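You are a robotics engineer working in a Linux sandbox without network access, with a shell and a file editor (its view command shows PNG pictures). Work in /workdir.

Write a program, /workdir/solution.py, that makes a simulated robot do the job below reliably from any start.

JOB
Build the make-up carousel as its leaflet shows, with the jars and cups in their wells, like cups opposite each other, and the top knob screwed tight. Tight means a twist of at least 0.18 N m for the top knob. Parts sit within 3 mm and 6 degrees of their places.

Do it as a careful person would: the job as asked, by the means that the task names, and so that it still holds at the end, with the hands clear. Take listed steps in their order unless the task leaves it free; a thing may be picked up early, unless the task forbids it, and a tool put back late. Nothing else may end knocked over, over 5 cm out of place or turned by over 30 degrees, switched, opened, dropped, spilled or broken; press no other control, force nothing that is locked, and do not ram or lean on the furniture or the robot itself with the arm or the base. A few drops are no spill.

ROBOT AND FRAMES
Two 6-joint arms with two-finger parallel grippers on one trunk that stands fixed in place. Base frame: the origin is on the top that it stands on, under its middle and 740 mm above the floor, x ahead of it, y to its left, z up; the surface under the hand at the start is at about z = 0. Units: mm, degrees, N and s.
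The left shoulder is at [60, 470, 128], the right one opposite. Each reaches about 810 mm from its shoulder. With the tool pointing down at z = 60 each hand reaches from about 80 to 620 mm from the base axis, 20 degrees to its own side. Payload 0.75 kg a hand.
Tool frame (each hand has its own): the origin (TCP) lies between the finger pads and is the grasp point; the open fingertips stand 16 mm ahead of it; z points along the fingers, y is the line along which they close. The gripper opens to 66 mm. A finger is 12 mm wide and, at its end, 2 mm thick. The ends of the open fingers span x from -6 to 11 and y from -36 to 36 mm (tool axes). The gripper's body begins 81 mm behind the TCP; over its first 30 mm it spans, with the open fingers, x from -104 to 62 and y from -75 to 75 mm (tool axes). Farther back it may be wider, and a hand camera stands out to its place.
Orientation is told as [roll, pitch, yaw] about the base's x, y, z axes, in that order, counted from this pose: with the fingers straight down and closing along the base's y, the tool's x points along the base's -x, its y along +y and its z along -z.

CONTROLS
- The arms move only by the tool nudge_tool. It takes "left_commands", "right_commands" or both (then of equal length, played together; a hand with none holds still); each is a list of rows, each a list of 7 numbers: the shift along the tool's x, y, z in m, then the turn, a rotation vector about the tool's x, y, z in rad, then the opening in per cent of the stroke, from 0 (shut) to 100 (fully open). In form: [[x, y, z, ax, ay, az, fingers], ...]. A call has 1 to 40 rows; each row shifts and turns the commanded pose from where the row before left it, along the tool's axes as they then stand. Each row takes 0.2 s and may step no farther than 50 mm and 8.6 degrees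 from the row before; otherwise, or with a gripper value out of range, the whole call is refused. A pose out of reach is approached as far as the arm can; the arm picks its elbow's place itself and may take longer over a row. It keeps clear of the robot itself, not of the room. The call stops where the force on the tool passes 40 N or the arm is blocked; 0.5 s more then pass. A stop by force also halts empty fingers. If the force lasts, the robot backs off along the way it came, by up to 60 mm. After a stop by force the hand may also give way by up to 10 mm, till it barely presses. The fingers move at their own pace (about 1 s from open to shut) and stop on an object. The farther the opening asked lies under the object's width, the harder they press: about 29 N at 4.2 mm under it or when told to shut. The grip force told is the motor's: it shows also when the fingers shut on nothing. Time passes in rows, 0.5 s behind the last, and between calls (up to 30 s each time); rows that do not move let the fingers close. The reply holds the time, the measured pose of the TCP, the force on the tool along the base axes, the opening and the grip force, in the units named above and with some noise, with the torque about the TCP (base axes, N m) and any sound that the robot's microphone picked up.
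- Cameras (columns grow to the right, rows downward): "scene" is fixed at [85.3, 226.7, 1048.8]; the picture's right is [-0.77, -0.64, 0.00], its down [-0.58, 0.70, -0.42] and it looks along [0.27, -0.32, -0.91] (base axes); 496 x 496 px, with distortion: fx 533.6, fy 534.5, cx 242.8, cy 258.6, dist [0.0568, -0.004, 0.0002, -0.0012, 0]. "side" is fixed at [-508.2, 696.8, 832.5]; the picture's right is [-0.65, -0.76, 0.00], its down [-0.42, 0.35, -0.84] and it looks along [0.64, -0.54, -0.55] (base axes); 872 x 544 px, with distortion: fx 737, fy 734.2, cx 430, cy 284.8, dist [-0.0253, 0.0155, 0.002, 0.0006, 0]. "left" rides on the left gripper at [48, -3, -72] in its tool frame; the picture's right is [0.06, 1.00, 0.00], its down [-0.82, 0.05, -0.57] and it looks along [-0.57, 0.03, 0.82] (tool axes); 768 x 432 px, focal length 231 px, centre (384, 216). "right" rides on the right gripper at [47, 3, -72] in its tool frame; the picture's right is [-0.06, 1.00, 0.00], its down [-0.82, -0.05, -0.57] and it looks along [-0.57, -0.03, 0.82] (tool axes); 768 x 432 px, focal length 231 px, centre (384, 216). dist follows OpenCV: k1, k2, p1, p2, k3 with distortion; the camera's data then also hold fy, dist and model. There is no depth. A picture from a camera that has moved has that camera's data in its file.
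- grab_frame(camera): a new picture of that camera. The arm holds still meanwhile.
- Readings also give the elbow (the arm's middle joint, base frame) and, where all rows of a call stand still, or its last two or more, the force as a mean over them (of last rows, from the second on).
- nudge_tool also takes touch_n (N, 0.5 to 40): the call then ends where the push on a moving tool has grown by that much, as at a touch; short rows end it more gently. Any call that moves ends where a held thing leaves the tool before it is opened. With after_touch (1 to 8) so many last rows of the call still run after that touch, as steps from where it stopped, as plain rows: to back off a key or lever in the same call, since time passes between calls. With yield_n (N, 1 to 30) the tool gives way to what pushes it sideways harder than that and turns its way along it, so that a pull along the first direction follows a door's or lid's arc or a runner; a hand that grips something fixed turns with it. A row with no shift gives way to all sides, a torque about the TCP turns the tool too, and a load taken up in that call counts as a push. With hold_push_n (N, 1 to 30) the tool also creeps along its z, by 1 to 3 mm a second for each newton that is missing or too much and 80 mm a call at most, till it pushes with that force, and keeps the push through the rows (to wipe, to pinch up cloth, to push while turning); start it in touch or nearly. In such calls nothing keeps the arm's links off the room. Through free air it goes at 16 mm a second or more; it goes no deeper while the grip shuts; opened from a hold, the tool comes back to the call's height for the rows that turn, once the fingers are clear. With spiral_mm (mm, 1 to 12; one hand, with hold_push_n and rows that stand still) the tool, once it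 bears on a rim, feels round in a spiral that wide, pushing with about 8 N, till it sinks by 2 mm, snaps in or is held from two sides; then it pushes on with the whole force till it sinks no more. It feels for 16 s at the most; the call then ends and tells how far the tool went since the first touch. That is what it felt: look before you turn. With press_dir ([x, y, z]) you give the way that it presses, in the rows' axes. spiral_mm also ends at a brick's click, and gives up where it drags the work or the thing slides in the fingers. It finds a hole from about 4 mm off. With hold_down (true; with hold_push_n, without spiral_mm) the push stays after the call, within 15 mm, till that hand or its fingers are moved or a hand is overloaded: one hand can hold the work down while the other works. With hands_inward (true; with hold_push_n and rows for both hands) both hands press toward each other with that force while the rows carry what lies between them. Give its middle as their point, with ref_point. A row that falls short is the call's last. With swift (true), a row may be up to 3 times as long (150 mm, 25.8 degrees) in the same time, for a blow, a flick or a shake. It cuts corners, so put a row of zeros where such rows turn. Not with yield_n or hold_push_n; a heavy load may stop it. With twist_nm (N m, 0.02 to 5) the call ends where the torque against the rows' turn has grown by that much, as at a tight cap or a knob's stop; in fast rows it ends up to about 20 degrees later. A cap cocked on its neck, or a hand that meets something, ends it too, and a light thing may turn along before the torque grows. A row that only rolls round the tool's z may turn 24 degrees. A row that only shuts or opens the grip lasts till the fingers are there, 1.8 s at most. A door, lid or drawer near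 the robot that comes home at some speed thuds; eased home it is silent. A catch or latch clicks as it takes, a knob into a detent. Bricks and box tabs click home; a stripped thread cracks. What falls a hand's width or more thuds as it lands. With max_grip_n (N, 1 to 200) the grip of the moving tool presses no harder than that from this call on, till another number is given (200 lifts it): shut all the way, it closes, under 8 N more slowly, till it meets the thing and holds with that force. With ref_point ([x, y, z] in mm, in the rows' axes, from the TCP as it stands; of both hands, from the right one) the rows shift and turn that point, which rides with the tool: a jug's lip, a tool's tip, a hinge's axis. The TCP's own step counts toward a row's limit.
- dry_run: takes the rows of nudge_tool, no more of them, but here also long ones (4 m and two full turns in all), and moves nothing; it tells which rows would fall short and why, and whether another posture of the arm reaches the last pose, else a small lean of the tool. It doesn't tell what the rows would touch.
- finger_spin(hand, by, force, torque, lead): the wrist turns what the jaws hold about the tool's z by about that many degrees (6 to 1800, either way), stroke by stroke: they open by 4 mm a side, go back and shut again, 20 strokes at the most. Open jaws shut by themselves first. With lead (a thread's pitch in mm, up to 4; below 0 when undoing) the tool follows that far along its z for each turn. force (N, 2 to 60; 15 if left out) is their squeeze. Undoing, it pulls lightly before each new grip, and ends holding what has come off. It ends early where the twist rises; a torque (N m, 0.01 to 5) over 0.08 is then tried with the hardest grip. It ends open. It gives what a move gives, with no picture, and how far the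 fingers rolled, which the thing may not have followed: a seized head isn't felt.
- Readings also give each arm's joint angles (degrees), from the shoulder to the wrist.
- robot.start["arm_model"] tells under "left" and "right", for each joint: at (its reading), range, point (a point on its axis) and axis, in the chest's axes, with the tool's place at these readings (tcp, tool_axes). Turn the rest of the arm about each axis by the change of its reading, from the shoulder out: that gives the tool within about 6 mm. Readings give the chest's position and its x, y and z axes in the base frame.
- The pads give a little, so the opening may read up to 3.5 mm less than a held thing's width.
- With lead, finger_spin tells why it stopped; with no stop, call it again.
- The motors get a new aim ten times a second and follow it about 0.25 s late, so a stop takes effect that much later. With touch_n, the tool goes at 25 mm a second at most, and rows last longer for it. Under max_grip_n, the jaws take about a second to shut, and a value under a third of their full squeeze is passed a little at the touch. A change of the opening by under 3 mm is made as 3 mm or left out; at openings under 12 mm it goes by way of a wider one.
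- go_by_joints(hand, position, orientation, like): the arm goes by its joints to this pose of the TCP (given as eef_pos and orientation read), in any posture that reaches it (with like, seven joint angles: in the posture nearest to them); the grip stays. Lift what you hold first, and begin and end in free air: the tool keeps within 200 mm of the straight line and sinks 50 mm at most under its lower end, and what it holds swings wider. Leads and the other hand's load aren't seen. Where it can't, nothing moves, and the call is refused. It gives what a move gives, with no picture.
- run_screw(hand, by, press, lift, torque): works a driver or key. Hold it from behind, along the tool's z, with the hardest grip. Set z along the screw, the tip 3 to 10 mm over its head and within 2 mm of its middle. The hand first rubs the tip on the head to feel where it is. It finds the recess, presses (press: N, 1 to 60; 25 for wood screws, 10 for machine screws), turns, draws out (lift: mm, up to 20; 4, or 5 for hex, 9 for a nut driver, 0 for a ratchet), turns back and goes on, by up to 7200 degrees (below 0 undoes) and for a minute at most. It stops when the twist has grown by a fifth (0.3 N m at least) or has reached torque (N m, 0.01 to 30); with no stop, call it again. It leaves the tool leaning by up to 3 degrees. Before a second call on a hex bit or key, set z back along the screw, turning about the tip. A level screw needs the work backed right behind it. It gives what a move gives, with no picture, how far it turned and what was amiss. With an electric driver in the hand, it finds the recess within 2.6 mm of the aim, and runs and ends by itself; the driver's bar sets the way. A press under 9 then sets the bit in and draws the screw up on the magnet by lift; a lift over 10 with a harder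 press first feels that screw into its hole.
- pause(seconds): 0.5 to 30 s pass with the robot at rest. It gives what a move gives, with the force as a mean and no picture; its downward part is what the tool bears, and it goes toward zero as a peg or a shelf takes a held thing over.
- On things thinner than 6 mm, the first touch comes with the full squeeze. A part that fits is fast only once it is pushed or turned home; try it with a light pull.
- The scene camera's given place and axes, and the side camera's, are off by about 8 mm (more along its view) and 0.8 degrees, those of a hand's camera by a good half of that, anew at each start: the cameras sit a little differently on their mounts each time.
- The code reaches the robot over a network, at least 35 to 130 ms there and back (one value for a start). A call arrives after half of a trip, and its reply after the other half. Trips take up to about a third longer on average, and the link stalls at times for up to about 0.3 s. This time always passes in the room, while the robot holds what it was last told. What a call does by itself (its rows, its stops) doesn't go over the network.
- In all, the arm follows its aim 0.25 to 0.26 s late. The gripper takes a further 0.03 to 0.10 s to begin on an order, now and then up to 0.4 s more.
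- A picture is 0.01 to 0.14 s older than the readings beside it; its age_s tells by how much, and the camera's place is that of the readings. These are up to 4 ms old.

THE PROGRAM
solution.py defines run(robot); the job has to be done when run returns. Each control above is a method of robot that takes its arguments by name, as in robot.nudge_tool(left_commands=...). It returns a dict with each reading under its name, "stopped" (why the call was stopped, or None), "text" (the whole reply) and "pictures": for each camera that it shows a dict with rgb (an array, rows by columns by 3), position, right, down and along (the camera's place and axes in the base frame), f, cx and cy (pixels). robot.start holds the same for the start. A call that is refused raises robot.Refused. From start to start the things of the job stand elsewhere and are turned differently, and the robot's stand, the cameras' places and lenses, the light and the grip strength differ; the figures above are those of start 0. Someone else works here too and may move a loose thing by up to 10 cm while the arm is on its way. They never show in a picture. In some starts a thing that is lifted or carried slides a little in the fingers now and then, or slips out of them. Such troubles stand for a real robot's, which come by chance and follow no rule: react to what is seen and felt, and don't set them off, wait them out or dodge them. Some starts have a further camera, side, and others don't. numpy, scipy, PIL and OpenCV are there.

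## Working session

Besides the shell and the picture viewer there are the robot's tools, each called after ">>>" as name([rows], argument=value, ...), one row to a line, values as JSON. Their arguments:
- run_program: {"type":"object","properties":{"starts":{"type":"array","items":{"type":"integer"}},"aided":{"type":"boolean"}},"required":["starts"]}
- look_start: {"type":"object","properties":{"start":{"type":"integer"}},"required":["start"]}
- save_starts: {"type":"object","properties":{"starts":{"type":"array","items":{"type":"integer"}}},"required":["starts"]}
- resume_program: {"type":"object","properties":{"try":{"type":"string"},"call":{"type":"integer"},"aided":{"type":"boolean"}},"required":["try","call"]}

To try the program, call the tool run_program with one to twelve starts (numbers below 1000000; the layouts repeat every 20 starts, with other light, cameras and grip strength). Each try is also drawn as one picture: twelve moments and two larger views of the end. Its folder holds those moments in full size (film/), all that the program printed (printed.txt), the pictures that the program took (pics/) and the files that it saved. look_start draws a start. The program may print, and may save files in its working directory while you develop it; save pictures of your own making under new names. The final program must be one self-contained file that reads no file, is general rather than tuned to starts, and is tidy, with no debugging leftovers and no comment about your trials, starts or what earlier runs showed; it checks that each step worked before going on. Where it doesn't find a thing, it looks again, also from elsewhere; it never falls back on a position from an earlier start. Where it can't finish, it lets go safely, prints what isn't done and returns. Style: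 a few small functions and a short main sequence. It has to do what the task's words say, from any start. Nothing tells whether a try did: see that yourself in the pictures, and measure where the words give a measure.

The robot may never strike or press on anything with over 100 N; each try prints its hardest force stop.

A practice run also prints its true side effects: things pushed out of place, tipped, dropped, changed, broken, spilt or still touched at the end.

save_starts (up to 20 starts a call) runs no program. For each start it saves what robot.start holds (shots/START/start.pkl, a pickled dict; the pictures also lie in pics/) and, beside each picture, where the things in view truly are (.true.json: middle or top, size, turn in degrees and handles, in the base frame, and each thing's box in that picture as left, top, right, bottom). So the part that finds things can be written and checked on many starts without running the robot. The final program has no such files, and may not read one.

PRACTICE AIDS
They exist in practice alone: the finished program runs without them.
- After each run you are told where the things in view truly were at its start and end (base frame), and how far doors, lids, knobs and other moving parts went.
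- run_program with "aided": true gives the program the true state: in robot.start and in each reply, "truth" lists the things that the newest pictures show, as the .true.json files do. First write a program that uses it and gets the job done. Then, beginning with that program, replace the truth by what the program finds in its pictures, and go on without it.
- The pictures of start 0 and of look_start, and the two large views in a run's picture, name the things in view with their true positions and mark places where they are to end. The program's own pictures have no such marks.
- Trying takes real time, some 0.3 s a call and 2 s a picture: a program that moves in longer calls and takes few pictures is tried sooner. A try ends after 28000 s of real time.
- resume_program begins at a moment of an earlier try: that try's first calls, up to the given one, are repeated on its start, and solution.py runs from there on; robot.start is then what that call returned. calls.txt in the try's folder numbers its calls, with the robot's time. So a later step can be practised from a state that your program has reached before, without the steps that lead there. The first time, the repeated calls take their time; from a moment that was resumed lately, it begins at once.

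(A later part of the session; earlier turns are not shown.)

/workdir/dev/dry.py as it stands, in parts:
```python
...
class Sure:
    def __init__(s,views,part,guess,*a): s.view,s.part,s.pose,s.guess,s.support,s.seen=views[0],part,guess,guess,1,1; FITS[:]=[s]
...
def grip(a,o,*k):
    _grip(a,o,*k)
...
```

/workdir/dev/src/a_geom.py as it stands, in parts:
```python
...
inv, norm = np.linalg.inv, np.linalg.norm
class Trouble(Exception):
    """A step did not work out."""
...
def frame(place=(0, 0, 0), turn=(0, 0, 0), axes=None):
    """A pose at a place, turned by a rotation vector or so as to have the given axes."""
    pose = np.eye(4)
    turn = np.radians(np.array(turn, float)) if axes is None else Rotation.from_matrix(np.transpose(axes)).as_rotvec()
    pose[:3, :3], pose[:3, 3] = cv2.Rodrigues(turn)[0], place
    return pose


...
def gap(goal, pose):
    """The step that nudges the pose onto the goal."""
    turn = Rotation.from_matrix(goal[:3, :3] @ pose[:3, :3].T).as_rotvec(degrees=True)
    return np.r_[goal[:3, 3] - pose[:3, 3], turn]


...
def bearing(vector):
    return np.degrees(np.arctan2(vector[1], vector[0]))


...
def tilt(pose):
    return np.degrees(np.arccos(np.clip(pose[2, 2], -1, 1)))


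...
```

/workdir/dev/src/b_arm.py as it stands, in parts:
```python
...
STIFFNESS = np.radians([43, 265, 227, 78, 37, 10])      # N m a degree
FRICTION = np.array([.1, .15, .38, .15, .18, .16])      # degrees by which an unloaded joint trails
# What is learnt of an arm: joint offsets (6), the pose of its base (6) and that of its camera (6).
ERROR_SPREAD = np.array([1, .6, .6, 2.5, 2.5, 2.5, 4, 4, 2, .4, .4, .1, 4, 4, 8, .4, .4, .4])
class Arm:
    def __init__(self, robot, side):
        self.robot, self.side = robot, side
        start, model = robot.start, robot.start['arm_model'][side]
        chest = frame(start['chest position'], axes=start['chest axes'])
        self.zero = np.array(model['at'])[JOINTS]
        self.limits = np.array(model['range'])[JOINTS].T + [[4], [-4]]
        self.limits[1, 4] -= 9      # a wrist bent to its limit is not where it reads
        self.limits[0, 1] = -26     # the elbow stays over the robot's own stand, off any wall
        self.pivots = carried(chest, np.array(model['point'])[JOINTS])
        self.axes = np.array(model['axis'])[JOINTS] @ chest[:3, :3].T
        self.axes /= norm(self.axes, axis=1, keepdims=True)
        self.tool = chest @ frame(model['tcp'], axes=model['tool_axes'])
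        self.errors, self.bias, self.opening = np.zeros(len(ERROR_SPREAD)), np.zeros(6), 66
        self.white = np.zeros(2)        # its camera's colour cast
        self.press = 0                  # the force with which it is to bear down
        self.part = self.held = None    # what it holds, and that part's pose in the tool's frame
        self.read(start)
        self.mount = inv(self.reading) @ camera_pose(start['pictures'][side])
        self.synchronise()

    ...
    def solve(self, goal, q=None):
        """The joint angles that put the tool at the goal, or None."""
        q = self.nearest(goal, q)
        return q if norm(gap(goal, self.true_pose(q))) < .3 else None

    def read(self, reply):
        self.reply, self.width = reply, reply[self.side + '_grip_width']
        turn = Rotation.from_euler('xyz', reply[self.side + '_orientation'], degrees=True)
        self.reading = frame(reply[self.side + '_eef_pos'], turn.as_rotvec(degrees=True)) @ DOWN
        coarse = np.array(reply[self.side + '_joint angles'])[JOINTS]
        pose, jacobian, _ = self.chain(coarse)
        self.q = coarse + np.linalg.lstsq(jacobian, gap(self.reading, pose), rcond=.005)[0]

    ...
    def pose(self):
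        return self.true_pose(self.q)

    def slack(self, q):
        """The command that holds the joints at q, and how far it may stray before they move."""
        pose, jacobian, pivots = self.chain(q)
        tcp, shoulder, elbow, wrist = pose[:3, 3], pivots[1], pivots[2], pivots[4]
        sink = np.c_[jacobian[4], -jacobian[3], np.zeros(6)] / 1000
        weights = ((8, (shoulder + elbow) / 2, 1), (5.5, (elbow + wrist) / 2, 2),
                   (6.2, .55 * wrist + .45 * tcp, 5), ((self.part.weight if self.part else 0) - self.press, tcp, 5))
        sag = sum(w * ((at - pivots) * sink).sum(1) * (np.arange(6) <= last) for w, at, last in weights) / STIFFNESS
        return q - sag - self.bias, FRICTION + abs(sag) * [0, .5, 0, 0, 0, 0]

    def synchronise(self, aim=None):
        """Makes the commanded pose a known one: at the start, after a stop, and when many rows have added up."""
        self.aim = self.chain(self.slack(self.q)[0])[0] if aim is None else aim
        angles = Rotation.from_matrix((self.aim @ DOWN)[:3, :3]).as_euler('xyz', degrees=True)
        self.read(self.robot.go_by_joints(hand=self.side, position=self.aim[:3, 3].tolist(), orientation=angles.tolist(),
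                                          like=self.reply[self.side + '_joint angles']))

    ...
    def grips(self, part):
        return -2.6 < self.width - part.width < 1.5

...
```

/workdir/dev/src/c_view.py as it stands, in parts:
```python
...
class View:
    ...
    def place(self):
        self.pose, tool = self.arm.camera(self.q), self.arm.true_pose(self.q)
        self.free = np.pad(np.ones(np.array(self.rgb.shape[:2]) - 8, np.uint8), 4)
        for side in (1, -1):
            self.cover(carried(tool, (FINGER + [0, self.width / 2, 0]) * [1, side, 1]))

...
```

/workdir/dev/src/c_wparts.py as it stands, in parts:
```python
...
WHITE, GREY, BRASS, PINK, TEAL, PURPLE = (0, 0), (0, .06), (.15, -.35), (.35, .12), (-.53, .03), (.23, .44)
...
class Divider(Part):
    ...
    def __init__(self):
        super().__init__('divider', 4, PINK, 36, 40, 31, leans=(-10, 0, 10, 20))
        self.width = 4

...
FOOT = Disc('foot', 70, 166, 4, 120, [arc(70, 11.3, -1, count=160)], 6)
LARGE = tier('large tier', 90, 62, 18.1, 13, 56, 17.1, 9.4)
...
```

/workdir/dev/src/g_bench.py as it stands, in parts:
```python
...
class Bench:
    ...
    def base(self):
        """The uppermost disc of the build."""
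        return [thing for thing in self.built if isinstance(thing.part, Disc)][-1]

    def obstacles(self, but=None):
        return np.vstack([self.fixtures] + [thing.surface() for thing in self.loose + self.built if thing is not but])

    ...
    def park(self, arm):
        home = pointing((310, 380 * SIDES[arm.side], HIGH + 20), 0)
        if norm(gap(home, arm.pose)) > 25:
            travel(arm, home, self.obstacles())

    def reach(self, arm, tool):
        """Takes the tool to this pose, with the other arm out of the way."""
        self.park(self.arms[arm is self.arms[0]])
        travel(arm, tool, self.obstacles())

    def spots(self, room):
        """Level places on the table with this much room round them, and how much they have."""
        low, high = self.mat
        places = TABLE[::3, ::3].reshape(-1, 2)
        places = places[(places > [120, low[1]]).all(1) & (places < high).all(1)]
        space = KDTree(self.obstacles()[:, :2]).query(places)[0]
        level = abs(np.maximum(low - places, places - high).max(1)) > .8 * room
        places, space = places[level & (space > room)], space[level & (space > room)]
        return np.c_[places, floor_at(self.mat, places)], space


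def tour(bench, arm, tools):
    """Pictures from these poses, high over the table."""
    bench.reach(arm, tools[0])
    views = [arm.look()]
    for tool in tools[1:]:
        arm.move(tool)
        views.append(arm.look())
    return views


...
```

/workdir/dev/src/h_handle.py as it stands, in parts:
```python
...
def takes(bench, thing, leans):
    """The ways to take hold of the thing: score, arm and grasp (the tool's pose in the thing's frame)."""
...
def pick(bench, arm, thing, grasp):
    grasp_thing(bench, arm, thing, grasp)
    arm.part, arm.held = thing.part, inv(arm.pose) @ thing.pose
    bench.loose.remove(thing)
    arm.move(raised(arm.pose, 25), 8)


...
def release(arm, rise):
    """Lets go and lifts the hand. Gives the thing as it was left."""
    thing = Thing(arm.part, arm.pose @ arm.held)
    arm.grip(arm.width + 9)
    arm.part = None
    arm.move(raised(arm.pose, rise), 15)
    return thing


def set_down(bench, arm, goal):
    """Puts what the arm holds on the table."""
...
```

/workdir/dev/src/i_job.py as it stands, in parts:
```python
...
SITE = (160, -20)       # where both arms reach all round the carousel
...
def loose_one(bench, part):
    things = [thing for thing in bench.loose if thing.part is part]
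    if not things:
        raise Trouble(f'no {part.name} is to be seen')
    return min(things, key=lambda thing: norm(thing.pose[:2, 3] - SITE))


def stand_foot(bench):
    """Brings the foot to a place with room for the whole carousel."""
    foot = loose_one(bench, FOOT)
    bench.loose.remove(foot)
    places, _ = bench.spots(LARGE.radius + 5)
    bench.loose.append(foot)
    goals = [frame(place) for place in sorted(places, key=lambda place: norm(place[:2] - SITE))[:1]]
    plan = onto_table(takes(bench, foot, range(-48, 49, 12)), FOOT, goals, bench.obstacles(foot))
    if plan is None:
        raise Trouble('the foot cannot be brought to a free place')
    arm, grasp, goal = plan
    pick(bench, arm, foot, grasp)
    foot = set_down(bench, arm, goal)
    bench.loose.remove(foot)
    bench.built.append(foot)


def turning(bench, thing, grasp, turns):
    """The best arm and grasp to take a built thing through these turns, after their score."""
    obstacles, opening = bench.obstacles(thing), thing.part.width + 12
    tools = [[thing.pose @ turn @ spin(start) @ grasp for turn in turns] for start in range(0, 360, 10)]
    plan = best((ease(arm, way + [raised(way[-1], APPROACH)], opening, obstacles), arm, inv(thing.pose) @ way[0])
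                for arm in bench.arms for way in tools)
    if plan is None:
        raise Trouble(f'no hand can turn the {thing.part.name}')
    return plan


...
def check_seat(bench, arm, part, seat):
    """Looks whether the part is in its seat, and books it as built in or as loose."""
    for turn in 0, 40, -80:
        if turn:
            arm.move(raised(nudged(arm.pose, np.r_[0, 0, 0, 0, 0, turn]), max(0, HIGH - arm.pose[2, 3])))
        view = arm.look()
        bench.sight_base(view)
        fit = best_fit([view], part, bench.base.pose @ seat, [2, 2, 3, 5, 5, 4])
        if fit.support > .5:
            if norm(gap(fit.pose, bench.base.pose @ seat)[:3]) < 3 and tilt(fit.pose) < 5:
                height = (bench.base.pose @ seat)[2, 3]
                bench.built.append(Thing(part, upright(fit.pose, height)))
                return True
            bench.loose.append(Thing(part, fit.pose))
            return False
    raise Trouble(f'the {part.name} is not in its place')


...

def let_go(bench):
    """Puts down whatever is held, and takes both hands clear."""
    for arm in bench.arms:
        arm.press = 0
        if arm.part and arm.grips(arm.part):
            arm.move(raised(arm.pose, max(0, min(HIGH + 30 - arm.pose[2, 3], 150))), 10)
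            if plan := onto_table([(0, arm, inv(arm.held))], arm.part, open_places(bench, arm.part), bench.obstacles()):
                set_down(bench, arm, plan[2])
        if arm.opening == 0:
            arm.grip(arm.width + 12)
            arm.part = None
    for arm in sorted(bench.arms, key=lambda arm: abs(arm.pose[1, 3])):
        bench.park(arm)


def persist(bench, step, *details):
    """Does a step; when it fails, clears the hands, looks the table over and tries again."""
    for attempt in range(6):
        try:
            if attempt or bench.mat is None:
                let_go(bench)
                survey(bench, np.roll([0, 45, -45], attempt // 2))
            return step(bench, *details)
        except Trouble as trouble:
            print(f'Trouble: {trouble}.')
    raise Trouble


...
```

View /tmp/m.png

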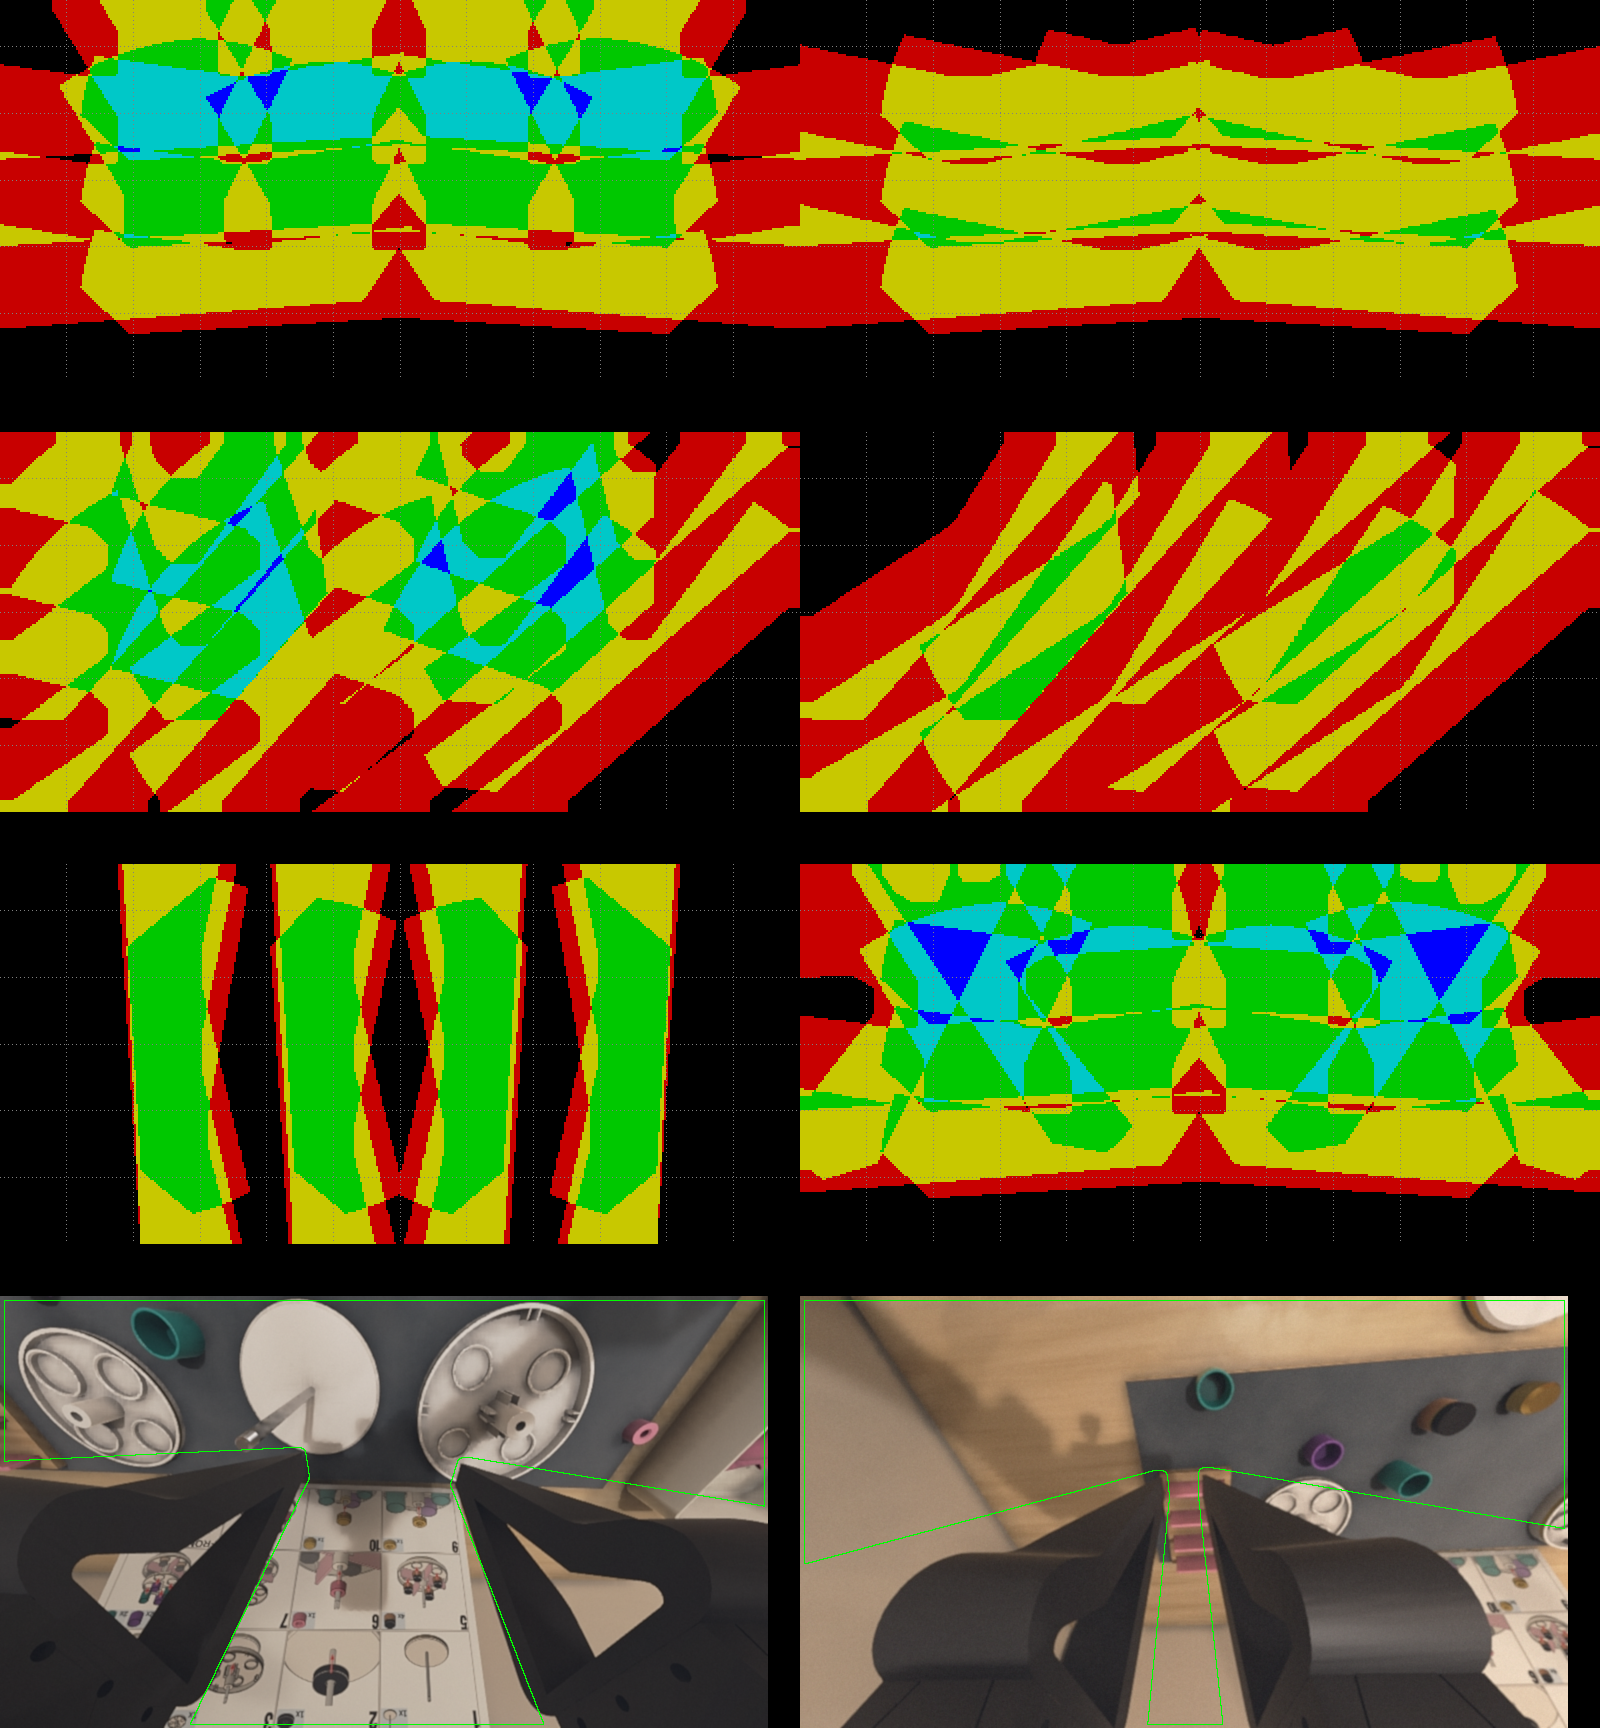

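```bash
cd /workdir/dev; cp -r src src_bak2; python - <<'E'
import re
def sub(f,a,b,n=1):
    s=open(f).read(); assert s.count(a)>=1,(f,a); open(f,'w').write(s.replace(a,b) if n==0 else s.replace(a,b,n))
f='src/b_arm.py'
sub(f,"""# What is learnt""","""BACKMOST = -26      # the shoulder's least angle: the elbow stays over the robot's own stand, off any wall
# What is learnt""")
sub(f,"""        self.limits[0, 1] = -26     # the elbow stays over the robot's own stand, off any wall
""","")
sub(f,"""        self.part = self.held = None    # what it holds, and that part's pose in the tool's frame
        self.read(start)
""","""        self.read(start)
        self.hold(None)
""")
sub(f,"""    def slack(self, q):""","""    def hold(self, thing):
        \"\"\"Notes the part in the hand, its pose in the tool's frame and where it came from.
        Stretched out under a heavy one, the shoulder is too weak to rise, so it is not asked to.\"\"\"
        self.part, self.held, self.source = (thing.part, inv(self.pose) @ thing.pose, thing.pose) if thing else (None,) * 3
        strained = thing and (self.q - self.slack(self.q)[0])[1] * STIFFNESS[1] > 8
        self.limits[0, 1] = self.q[1] if strained else BACKMOST

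    def slack(self, q):""")
sub(f,"return -2.6 < self.width - part.width < 1.5","return max(part.width - 4, 1.2) < self.width < part.width + 1.5")
f='src/c_wparts.py'
sub(f,"super().__init__('divider', 4, PINK, 36, 40, 31,","super().__init__('divider', 4, PINK, 35, 40, 31,")
f='src/g_bench.py'
sub(f,"""    bench.reach(arm, tools[0])
""","""    arm.opening = 66
    bench.reach(arm, tools[0])
""")
sub(f,"""    def spots(self, room):
        \"\"\"Level places on the table with this much room round them, and how much they have.\"\"\"""","""    def spots(self, room, thing=None):
        \"\"\"Level places on the table with this much room for a thing, and how much they have.\"\"\"""")
sub(f,"KDTree(self.obstacles()[:, :2])","KDTree(self.obstacles(thing)[:, :2])")
f='src/h_handle.py'
sub(f,"    arm.part, arm.held = thing.part, inv(arm.pose) @ thing.pose\n","    arm.hold(thing)\n")
sub(f,"    arm.part = None\n","    arm.hold(None)\n")
f='src/i_job.py'
s=open(f).read()
a=s.index('def stand_foot'); b=s.index('def turning')
s=s[:a]+'''def stand_foot(bench):
    """Brings the foot to a place with room for the whole carousel: each arm in turn takes it as near as it can."""
    for _ in range(4):
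        foot = loose_one(bench, FOOT)
        site = min(bench.spots(LARGE.radius + 5, foot)[0], key=lambda place: norm(place[:2] - SITE))
        if norm(site - foot.pose[:3, 3]) < 15:
            bench.loose.remove(foot)
            bench.built.append(foot)
            return
        ways = takes(bench, foot, (0, 12, 24))
        if not ways:
            break
        _, arm, grasp = ways[0]
        pick(bench, arm, foot, grasp)
        swing = bearing(foot.pose[:3, 0]) - bearing(foot.pose[:3, 3] - arm.pivots[0])
        places = sorted(bench.spots(FOOT.radius + 10)[0], key=lambda place: norm(place - site))
        goals = (frame(place, (0, 0, swing + bearing(place - arm.pivots[0]))) for place in places)
        set_down(bench, arm, next((goal for goal in goals if arm.solve(goal @ inv(arm.held)) is not None), arm.source))
    raise Trouble('the foot cannot be brought to a free place')


'''+s[b:]
s=s.replace("""            if norm(gap(fit.pose, bench.base.pose @ seat)[:3]) < 3 and tilt(fit.pose) < 5:
""","""            miss = gap(fit.pose, bench.base.pose @ seat)
            if norm(miss[:2]) < 3 and miss[2] < 3 and tilt(fit.pose) < 7:
""")
a=s.index('def let_go'); b=s.index('def persist')
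s=s[:a]+'''def let_go(bench):
    """Puts back whatever is held, and takes both hands clear."""
    for arm in bench.arms:
        arm.press = 0
        arm.synchronise()
        if arm.part and arm.grips(arm.part):
            set_down(bench, arm, arm.source)
        if arm.opening == 0:
            arm.grip(arm.width + 12)
            arm.hold(None)
    for arm in sorted(bench.arms, key=lambda arm: abs(arm.pose[1, 3])):
        bench.park(arm)


'''+s[b:]
open(f,'w').write(s)
E
grep -n "def travel" -A12 src/e_plan.py | head -5; ./mk.sh; python dry.py 'pick,set down,!!' 2 16 | cut -c1-200 | grep -v "^ pick \(div\|pow\|tall\|low\)"
```

```text
45:def travel(arm, goal, obstacles):
46-    """Takes the tool to the goal: up, over whatever is in the way, and down."""
47-    postures = [arm.q] + arm.line(raised(goal, 10), 28)
48-    poses = [arm.true_pose(q) for q in postures]
49-    heights = maximum_filter1d([safe_height(arm, q, obstacles) for q in postures], 3)
== layout 2
 pick foot left [413.0 40.6 8.0] tilt 0.00 lean 12.00 yaw -59.99 t 8.00
 set down [162.0 -78.0 0.0]
 pick foot right [161.8 -76.6 0.0] tilt 0.00 lean 0.00 yaw 71.12 t 36.50
 set down [162.0 -24.0 0.0]
 pick bearing ring left [179.3 252.4 0.0] tilt 0.00 lean 0.00 yaw -59.99 t 69.20
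 pick large tier left [424.6 243.6 8.0] tilt 0.00 lean 0.00 yaw -39.58 t 115.60
!! 464#282 rearrange powder jar [230.0 389.2 16.3] 91.42
 set down [360.0 134.5 24.4]
!! 498#301 rearrange powder jar [359.8 134.7 24.4] 90.00
 set down [306.0 201.0 8.0]
 pick spacer sleeve left [438.3 422.5 8.0] tilt 0.00 lean 24.00 yaw 80.00 t 594.40
 pick small tier right [442.9 -180.3 8.0] tilt 0.00 lean 0.00 yaw 40.47 t 650.70
 pick collar left [272.7 107.4 8.0] tilt 0.00 lean 0.00 yaw -60.00 t 802.30
 pick top knob right [290.8 18.7 8.0] tilt 0.00 lean 0.00 yaw 20.00 t 840.70
The carousel is built and its knob is tight.
SUMMARY t 913.5000000000562 cpu 70 steps 20
464#282 rearrange powder jar [230.0 389.2 16.3] 91.42
498#301 rearrange powder jar [359.8 134.7 24.4] 90.00

dry 71 s {'insert divider': (np.float64(1.3), array([135., -76.,  62.]))}
== layout 16
 pick foot right [397.9 -9.9 8.0] tilt 0.00 lean 12.00 yaw 60.00 t 8.20
 set down [162.0 93.0 0.0]
 pick foot left [161.8 91.6 0.0] tilt 0.00 lean 0.00 yaw -73.96 t 37.10
 set down [162.0 -24.0 0.0]
 pick bearing ring left [356.3 410.2 8.0] tilt 0.00 lean 12.00 yaw 80.00 t 73.00
 pick large tier left [423.6 238.9 8.0] tilt 0.00 lean 0.00 yaw -40.11 t 122.20
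 pick spacer sleeve left [480.9 398.7 8.0] tilt 0.00 lean 0.00 yaw 80.00 t 578.80
 pick small tier right [437.6 -185.5 8.0] tilt 0.00 lean 0.00 yaw 29.82 t 635.10
 pick collar left [340.4 97.0 8.0] tilt 0.00 lean 0.00 yaw -60.01 t 793.80
!! 832#1041 rearrange top knob [270.1 6.6 8.0] 0.00
 pick top knob left [270.1 6.6 8.0] tilt 0.00 lean 15.00 yaw -160.01 t 832.60
 set down [360.0 3.0 8.0]
 pick top knob left [359.9 3.1 8.0] tilt 0.00 lean 0.00 yaw -60.00 t 865.50
The carousel is built and its knob is tight.
SUMMARY t 934.6000000000603 cpu 134 steps 20
832#1041 rearrange top knob [270.1 6.6 8.0] 0.00

dry 65 s {}
```

>>> run_program(starts=[1,2,9])

```text
start 1: the program ran to its end; ended at 2113 s after 1087 calls; force stops 0; side effects: none; picture: runs/025_start1/film.png
truly, at the start (base frame, mm): carousel foot middle [390.0, -85.0, 91.0], turned -90.0 degrees; bearing ring middle [170.0, 125.0, 5.0], turned -19.0 degrees; spacer sleeve middle [411.0, 324.0, 16.0], turned 30.0 degrees; collar middle [441.0, 259.0, 13.0], turned 137.0 degrees; large tier middle [425.0, 140.0, 39.0], turned -90.0 degrees; small tier middle [428.0, -301.0, 29.0], turned -4.0 degrees; divider middle [365.0, -435.0, 31.0], turned -90.0 degrees; powder jar middle [289.0, 44.0, 23.0], turned 44.0 degrees; tall cup middle [271.0, -126.0, 27.0], turned 163.0 degrees; divider middle [410.0, -435.0, 31.0], turned -90.0 degrees; powder jar middle [280.0, 110.0, 23.0], turned -90.0 degrees; low cup middle [344.0, -193.0, 21.0], turned 121.0 degrees; divider middle [455.0, -435.0, 31.0], turned -90.0 degrees; powder jar middle [280.0, 175.0, 23.0], turned -90.0 degrees; tall cup middle [251.0, -492.0, 27.0], turned 39.0 degrees; divider middle [500.0, -435.0, 31.0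], turned -90.0 degrees
truly, at the end (base frame, mm): carousel foot middle [164.0, -16.0, 83.0], turned -69.0 degrees; bearing ring middle [163.0, -16.0, 19.0], turned -8.0 degrees; spacer sleeve middle [163.0, -16.0, 94.0], turned 114.0 degrees; collar middle [164.0, -16.0, 148.0], turned 83.0 degrees; large tier middle [164.0, -16.0, 55.0], turned -155.0 degrees; small tier middle [164.0, -16.0, 123.0], turned 24.0 degrees; divider middle [210.0, 5.0, 48.0], turned -155.0 degrees; powder jar middle [145.0, -68.0, 42.0], turned -126.0 degrees; tall cup middle [179.0, 23.0, 125.0], turned 131.0 degrees; divider middle [185.0, -60.0, 48.0], turned -65.0 degrees; powder jar middle [112.0, 3.0, 42.0], turned 130.0 degrees; low cup middle [204.0, -32.0, 119.0], turned 56.0 degrees; divider middle [119.0, -37.0, 48.0], turned 25.0 degrees; powder jar middle [182.0, 36.0, 42.0], turned 42.0 degrees; tall cup middle [149.0, -56.0, 125.0], turned 108.0 degrees; divider middle [143.0, 30.0, 48.0], turned -65.0 degrees
.97
   sight #944 [-0.1 0.5 -0.8 -0.1 -0.0 -0.0] 0.89 1.00
   settle 3 [0.3 -0.2 1.8]
   grip 29.20 25.00
 stroke 0.69 175.21
   sight #963 [0.1 0.2 -0.4 -0.0 -0.0 0.0] 0.96 1.00
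   settle 3 [0.1 -0.8 -0.2]
   grip 28.10 25.40
 stroke 0.77 174.79
   sight #982 [0.0 0.1 -0.7 -0.0 -0.0 0.0] 0.92 1.00
   settle 2 [0.2 -0.0 2.1]
   grip 29.20 24.50
 stroke 0.60 174.05
   sight #1000 [-0.1 0.3 -0.4 -0.0 -0.0 0.0] 0.95 1.00
   settle 2 [0.5 0.1 2.3]
   grip 28.40 25.30
 stroke 0.85 173.62
   sight #1024 [-0.1 0.6 -0.5 -0.1 -0.1 -0.0] 0.91 1.00
   settle 2 [0.3 0.0 0.3]
   grip 29.20 24.60
 stroke 0.69 173.12
   sight #1042 [-0.1 0.1 -0.6 0.0 -0.0 0.0] 0.94 1.00
   settle 4 [0.0 0.9 3.2]
   grip 28.40 25.40
 stroke 0.68 172.49
   sight #1062 [-0.3 0.5 -0.6 0.0 0.0 0.0] 0.93 1.00
   settle 3 [0.4 -0.2 0.6]
   grip 28.80 24.30
 stroke 2.03 171.94
   base #1082 [-1.1 2.7 -0.3 0.0 0.0 -1.5] 0.82 0.40
   sight #1082 [1.0 -2.8 -0.0 0.0 -0.1 -0.0] 0.87 1.00
The carousel is built and its knob is tight.



................................................................................................................................................................................................................................................................................................................................................................................................................................................................................................................................................................................................................................................................................................................................................................................................................................................................................................................................................................................................................................................................................................................................................................................................................................................
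SUMMARY t 2113.2 cpu 100 steps 20
231#113 held foot [-7.2 -1.2 0.1 -0.5 0.2 -0.0] 0.91
484#245 divider x6
520#263 held divider [1.4 -2.1 -1.1 0.8 0.2 0.3] 0.86
624#317 insert divider: the divider does not go into its place
624#317 divider x6
1531#777 rearrange top knob [275.1 -33.8 8.0] 0.00

start 2: the program ran to its end; ended at 1752 s after 881 calls; force stops 0; side effects: none; picture: runs/025_start2/film.png
truly, at the start (base frame, mm): carousel foot middle [412.0, 37.0, 91.0], turned -179.0 degrees; bearing ring middle [179.0, 251.0, 5.0], turned -167.0 degrees; spacer sleeve middle [440.0, 419.0, 16.0], turned -111.0 degrees; collar middle [272.0, 105.0, 13.0], turned 170.0 degrees; large tier middle [425.0, 240.0, 39.0], turned -90.0 degrees; small tier middle [440.0, -185.0, 29.0], turned -90.0 degrees; divider middle [365.0, -335.0, 31.0], turned -90.0 degrees; powder jar middle [302.0, -64.0, 23.0], turned -102.0 degrees; tall cup middle [372.0, -79.0, 27.0], turned 154.0 degrees; divider middle [410.0, -335.0, 31.0], turned -90.0 degrees; powder jar middle [279.0, 185.0, 23.0], turned -139.0 degrees; low cup middle [333.0, -184.0, 21.0], turned -106.0 degrees; divider middle [455.0, -335.0, 31.0], turned -90.0 degrees; powder jar middle [280.0, 275.0, 23.0], turned -90.0 degrees; tall cup middle [256.0, -313.0, 27.0], turned -180.0 degrees; divider middle [500.0, -335.0, 31.0], turned -90.0 degrees
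truly, at the end (base frame, mm): carousel foot middle [161.0, -25.0, 83.0], turned 151.0 degrees; bearing ring middle [161.0, -24.0, 19.0], turned 177.0 degrees; spacer sleeve middle [440.0, 419.0, 16.0], turned -111.0 degrees; collar middle [272.0, 105.0, 13.0], turned 170.0 degrees; large tier middle [161.0, -25.0, 55.0], turned -75.0 degrees; small tier middle [440.0, -185.0, 29.0], turned -90.0 degrees; divider middle [174.0, -73.0, 48.0], turned 105.0 degrees; powder jar middle [302.0, -64.0, 23.0], turned -102.0 degrees; tall cup middle [372.0, -79.0, 27.0], turned 154.0 degrees; divider middle [391.0, -334.0, 22.0], turned -89.0 degrees; powder jar middle [279.0, 185.0, 23.0], turned -139.0 degrees; low cup middle [333.0, -184.0, 21.0], turned -106.0 degrees; divider middle [113.0, -38.0, 48.0], turned 15.0 degrees; powder jar middle [280.0, 275.0, 23.0], turned -90.0 degrees; tall cup middle [256.0, -313.0, 27.0], turned -180.0 degrees; divider middle [504.0, -330.0, 40.0], turned -90.0 degrees
876 rearrange divider [376.6 -330.9 12.6] 72.33
!! 1728#876 survey: no hand can get at the divider
Trouble: no hand can get at the divider.
Not done: small tier, divider, tall cup, low cup, powder jar, top knob, spacer sleeve, collar, tightening the knob.



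................................................................................................................................................................................................................................................................................................................................................................................................................................................................................................................................................................................................................................................................................................................................................................................................................................................................................................................................................................................................................................................................................................................................................................................................................................................
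SUMMARY t 1752.0 cpu 186 steps 6
536#255 insert divider: the divider does not go into its place
536#255 divider x6
550#262 held divider [-0.1 2.7 0.6 -1.4 -0.2 0.1] 0.92
718#348 insert divider: the divider does not go into its place
718#348 divider x6
991#485 insert divider: the divider does not go into its place
991#485 divider x6
1010#496 set down: the divider does not rest where it was put
1210#593 held divider [2.3 1.1 -1.0 -0.6 0.8 0.0] 0.96
1330#653 insert divider: the divider does not go into its place
1330#653 divider x6
1401#698 rearrange divider [376.4 -330.3 14.1] 75.64
1401#698 survey: no hand can get at the divider
1472#734 rearrange divider [376.8 -335.2 15.6] 79.74
1472#734 survey: no hand can get at the divider
1540#770 rearrange divider [389.5 -336.2 12.9] 77.02
1540#770 survey: no hand can get at the divider
1671#840 rearrange divider [376.7 -330.5 12.9] 73.75
1671#840 survey: no hand can get at the divider
1728#876 rearrange divider [376.6 -330.9 12.6] 72.33
1728#876 survey: no hand can get at the divider

start 9: the program ran to its end; ended at 2073 s after 1071 calls; force stops 0; side effects: none; picture: runs/025_start9/film.png
truly, at the start (base frame, mm): carousel foot middle [450.0, 2.0, 91.0], turned -89.0 degrees; bearing ring middle [130.0, 223.0, 5.0], turned -97.0 degrees; spacer sleeve middle [440.0, 390.0, 16.0], turned -90.0 degrees; collar middle [331.0, 84.0, 13.0], turned 19.0 degrees; large tier middle [425.0, 240.0, 39.0], turned -90.0 degrees; small tier middle [397.0, -193.0, 29.0], turned 172.0 degrees; divider middle [365.0, -335.0, 31.0], turned -90.0 degrees; powder jar middle [273.0, -47.0, 23.0], turned -13.0 degrees; tall cup middle [290.0, -115.0, 27.0], turned -90.0 degrees; divider middle [410.0, -335.0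, 31.0], turned -90.0 degrees; powder jar middle [280.0, 210.0, 23.0], turned -90.0 degrees; low cup middle [285.0, -196.0, 21.0], turned -160.0 degrees; divider middle [455.0, -335.0, 31.0], turned -90.0 degrees; powder jar middle [280.0, 275.0, 23.0], turned -90.0 degrees; tall cup middle [286.0, -362.0, 27.0], turned 51.0 degrees; divider middle [500.0, -335.0, 31.0], turned -90.0 degrees
truly, at the end (base frame, mm): carousel foot middle [155.0, -24.0, 83.0], turned -123.0 degrees; bearing ring middle [155.0, -24.0, 19.0], turned -102.0 degrees; spacer sleeve middle [155.0, -23.0, 94.0], turned 178.0 degrees; collar middle [156.0, -24.0, 148.0], turned -34.0 degrees; large tier middle [155.0, -23.0, 55.0], turned -72.0 degrees; small tier middle [155.0, -23.0, 123.0], turned -161.0 degrees; divider middle [171.0, -69.0, 48.0], turned 109.0 degrees; tall cup middle [194.0, -42.0, 125.0], turned 6.0 degrees; divider middle [109.0, -38.0, 48.0], turned -162.0 degrees; powder jar middle [205.0, -48.0, 42.0], turned -73.0 degrees; low cup middle [137.0, -62.0, 119.0], turned -136.0 degrees; divider middle [202.0, -7.0, 48.0], turned -162.0 degrees; powder jar middle [180.0, 26.0, 42.0], turned 15.0 degrees; tall cup middle [116.0, -4.0, 125.0], turned 7.0 degrees; divider middle [140.0, 24.0, 48.0], turned 109.0 degrees; powder jar middle [131.0, -72.0, 42.0], turned 2.0 degrees
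   settle 4 [0.6 0.8 2.2]
   grip 29.00 20.30
 stroke 0.67 175.97
   sight #937 [-0.4 0.8 -0.4 0.0 -0.0 0.0] 0.94 1.00
   settle 4 [-0.4 0.6 3.6]
   grip 29.20 21.10
 stroke 0.68 175.56
   sight #957 [-1.2 0.7 -0.5 0.0 0.0 0.0] 0.91 1.00
   settle 2 [1.0 -0.1 -0.8]
   grip 28.20 19.90
 stroke 0.77 175.07
   sight #975 [0.5 0.1 -0.7 0.0 -0.0 0.0] 0.92 1.00
   settle 2 [0.5 -0.3 1.2]
   grip 29.00 20.10
 stroke 0.72 174.40
   sight #993 [-0.3 0.2 -0.4 0.1 0.1 0.0] 0.96 1.00
   settle 2 [0.5 -0.4 2.5]
   grip 28.50 20.00
 stroke 0.55 174.01
   sight #1011 [0.1 0.4 -0.6 0.0 0.0 0.0] 0.94 1.00
   settle 2 [0.3 -0.3 -1.7]
   grip 29.00 19.90
 stroke 0.64 173.39
   sight #1029 [0.1 0.0 -0.7 0.1 0.1 0.0] 0.96 1.00
   settle 2 [0.5 -0.0 0.5]
   grip 28.20 20.10
 stroke 0.63 172.74
   sight #1047 [0.1 0.3 -0.6 0.0 0.0 0.0] 0.94 1.00
   settle 5 [-0.1 -0.5 3.9]
   grip 29.20 20.20
 stroke 2.00 172.10
   base #1066 [-3.3 3.6 0.1 0.1 0.1 -3.7] 0.76 0.39
   sight #1066 [3.0 -3.8 -0.3 0.1 0.0 0.0] 0.95 1.00
The carousel is built and its knob is tight.



................................................................................................................................................................................................................................................................................................................................................................................................................................................................................................................................................................................................................................................................................................................................................................................................................................................................................................................................................................................................................................................................................................................................................................................................................................................
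SUMMARY t 2072.8 cpu 100 steps 20
805#391 powder jar x4
962#467 insert powder jar: the carousel is no longer there
962#467 powder jar x2
1447#731 pick top knob: the top knob is no longer there
1498#767 rearrange top knob [282.5 -6.9 8.0] 0.00
```

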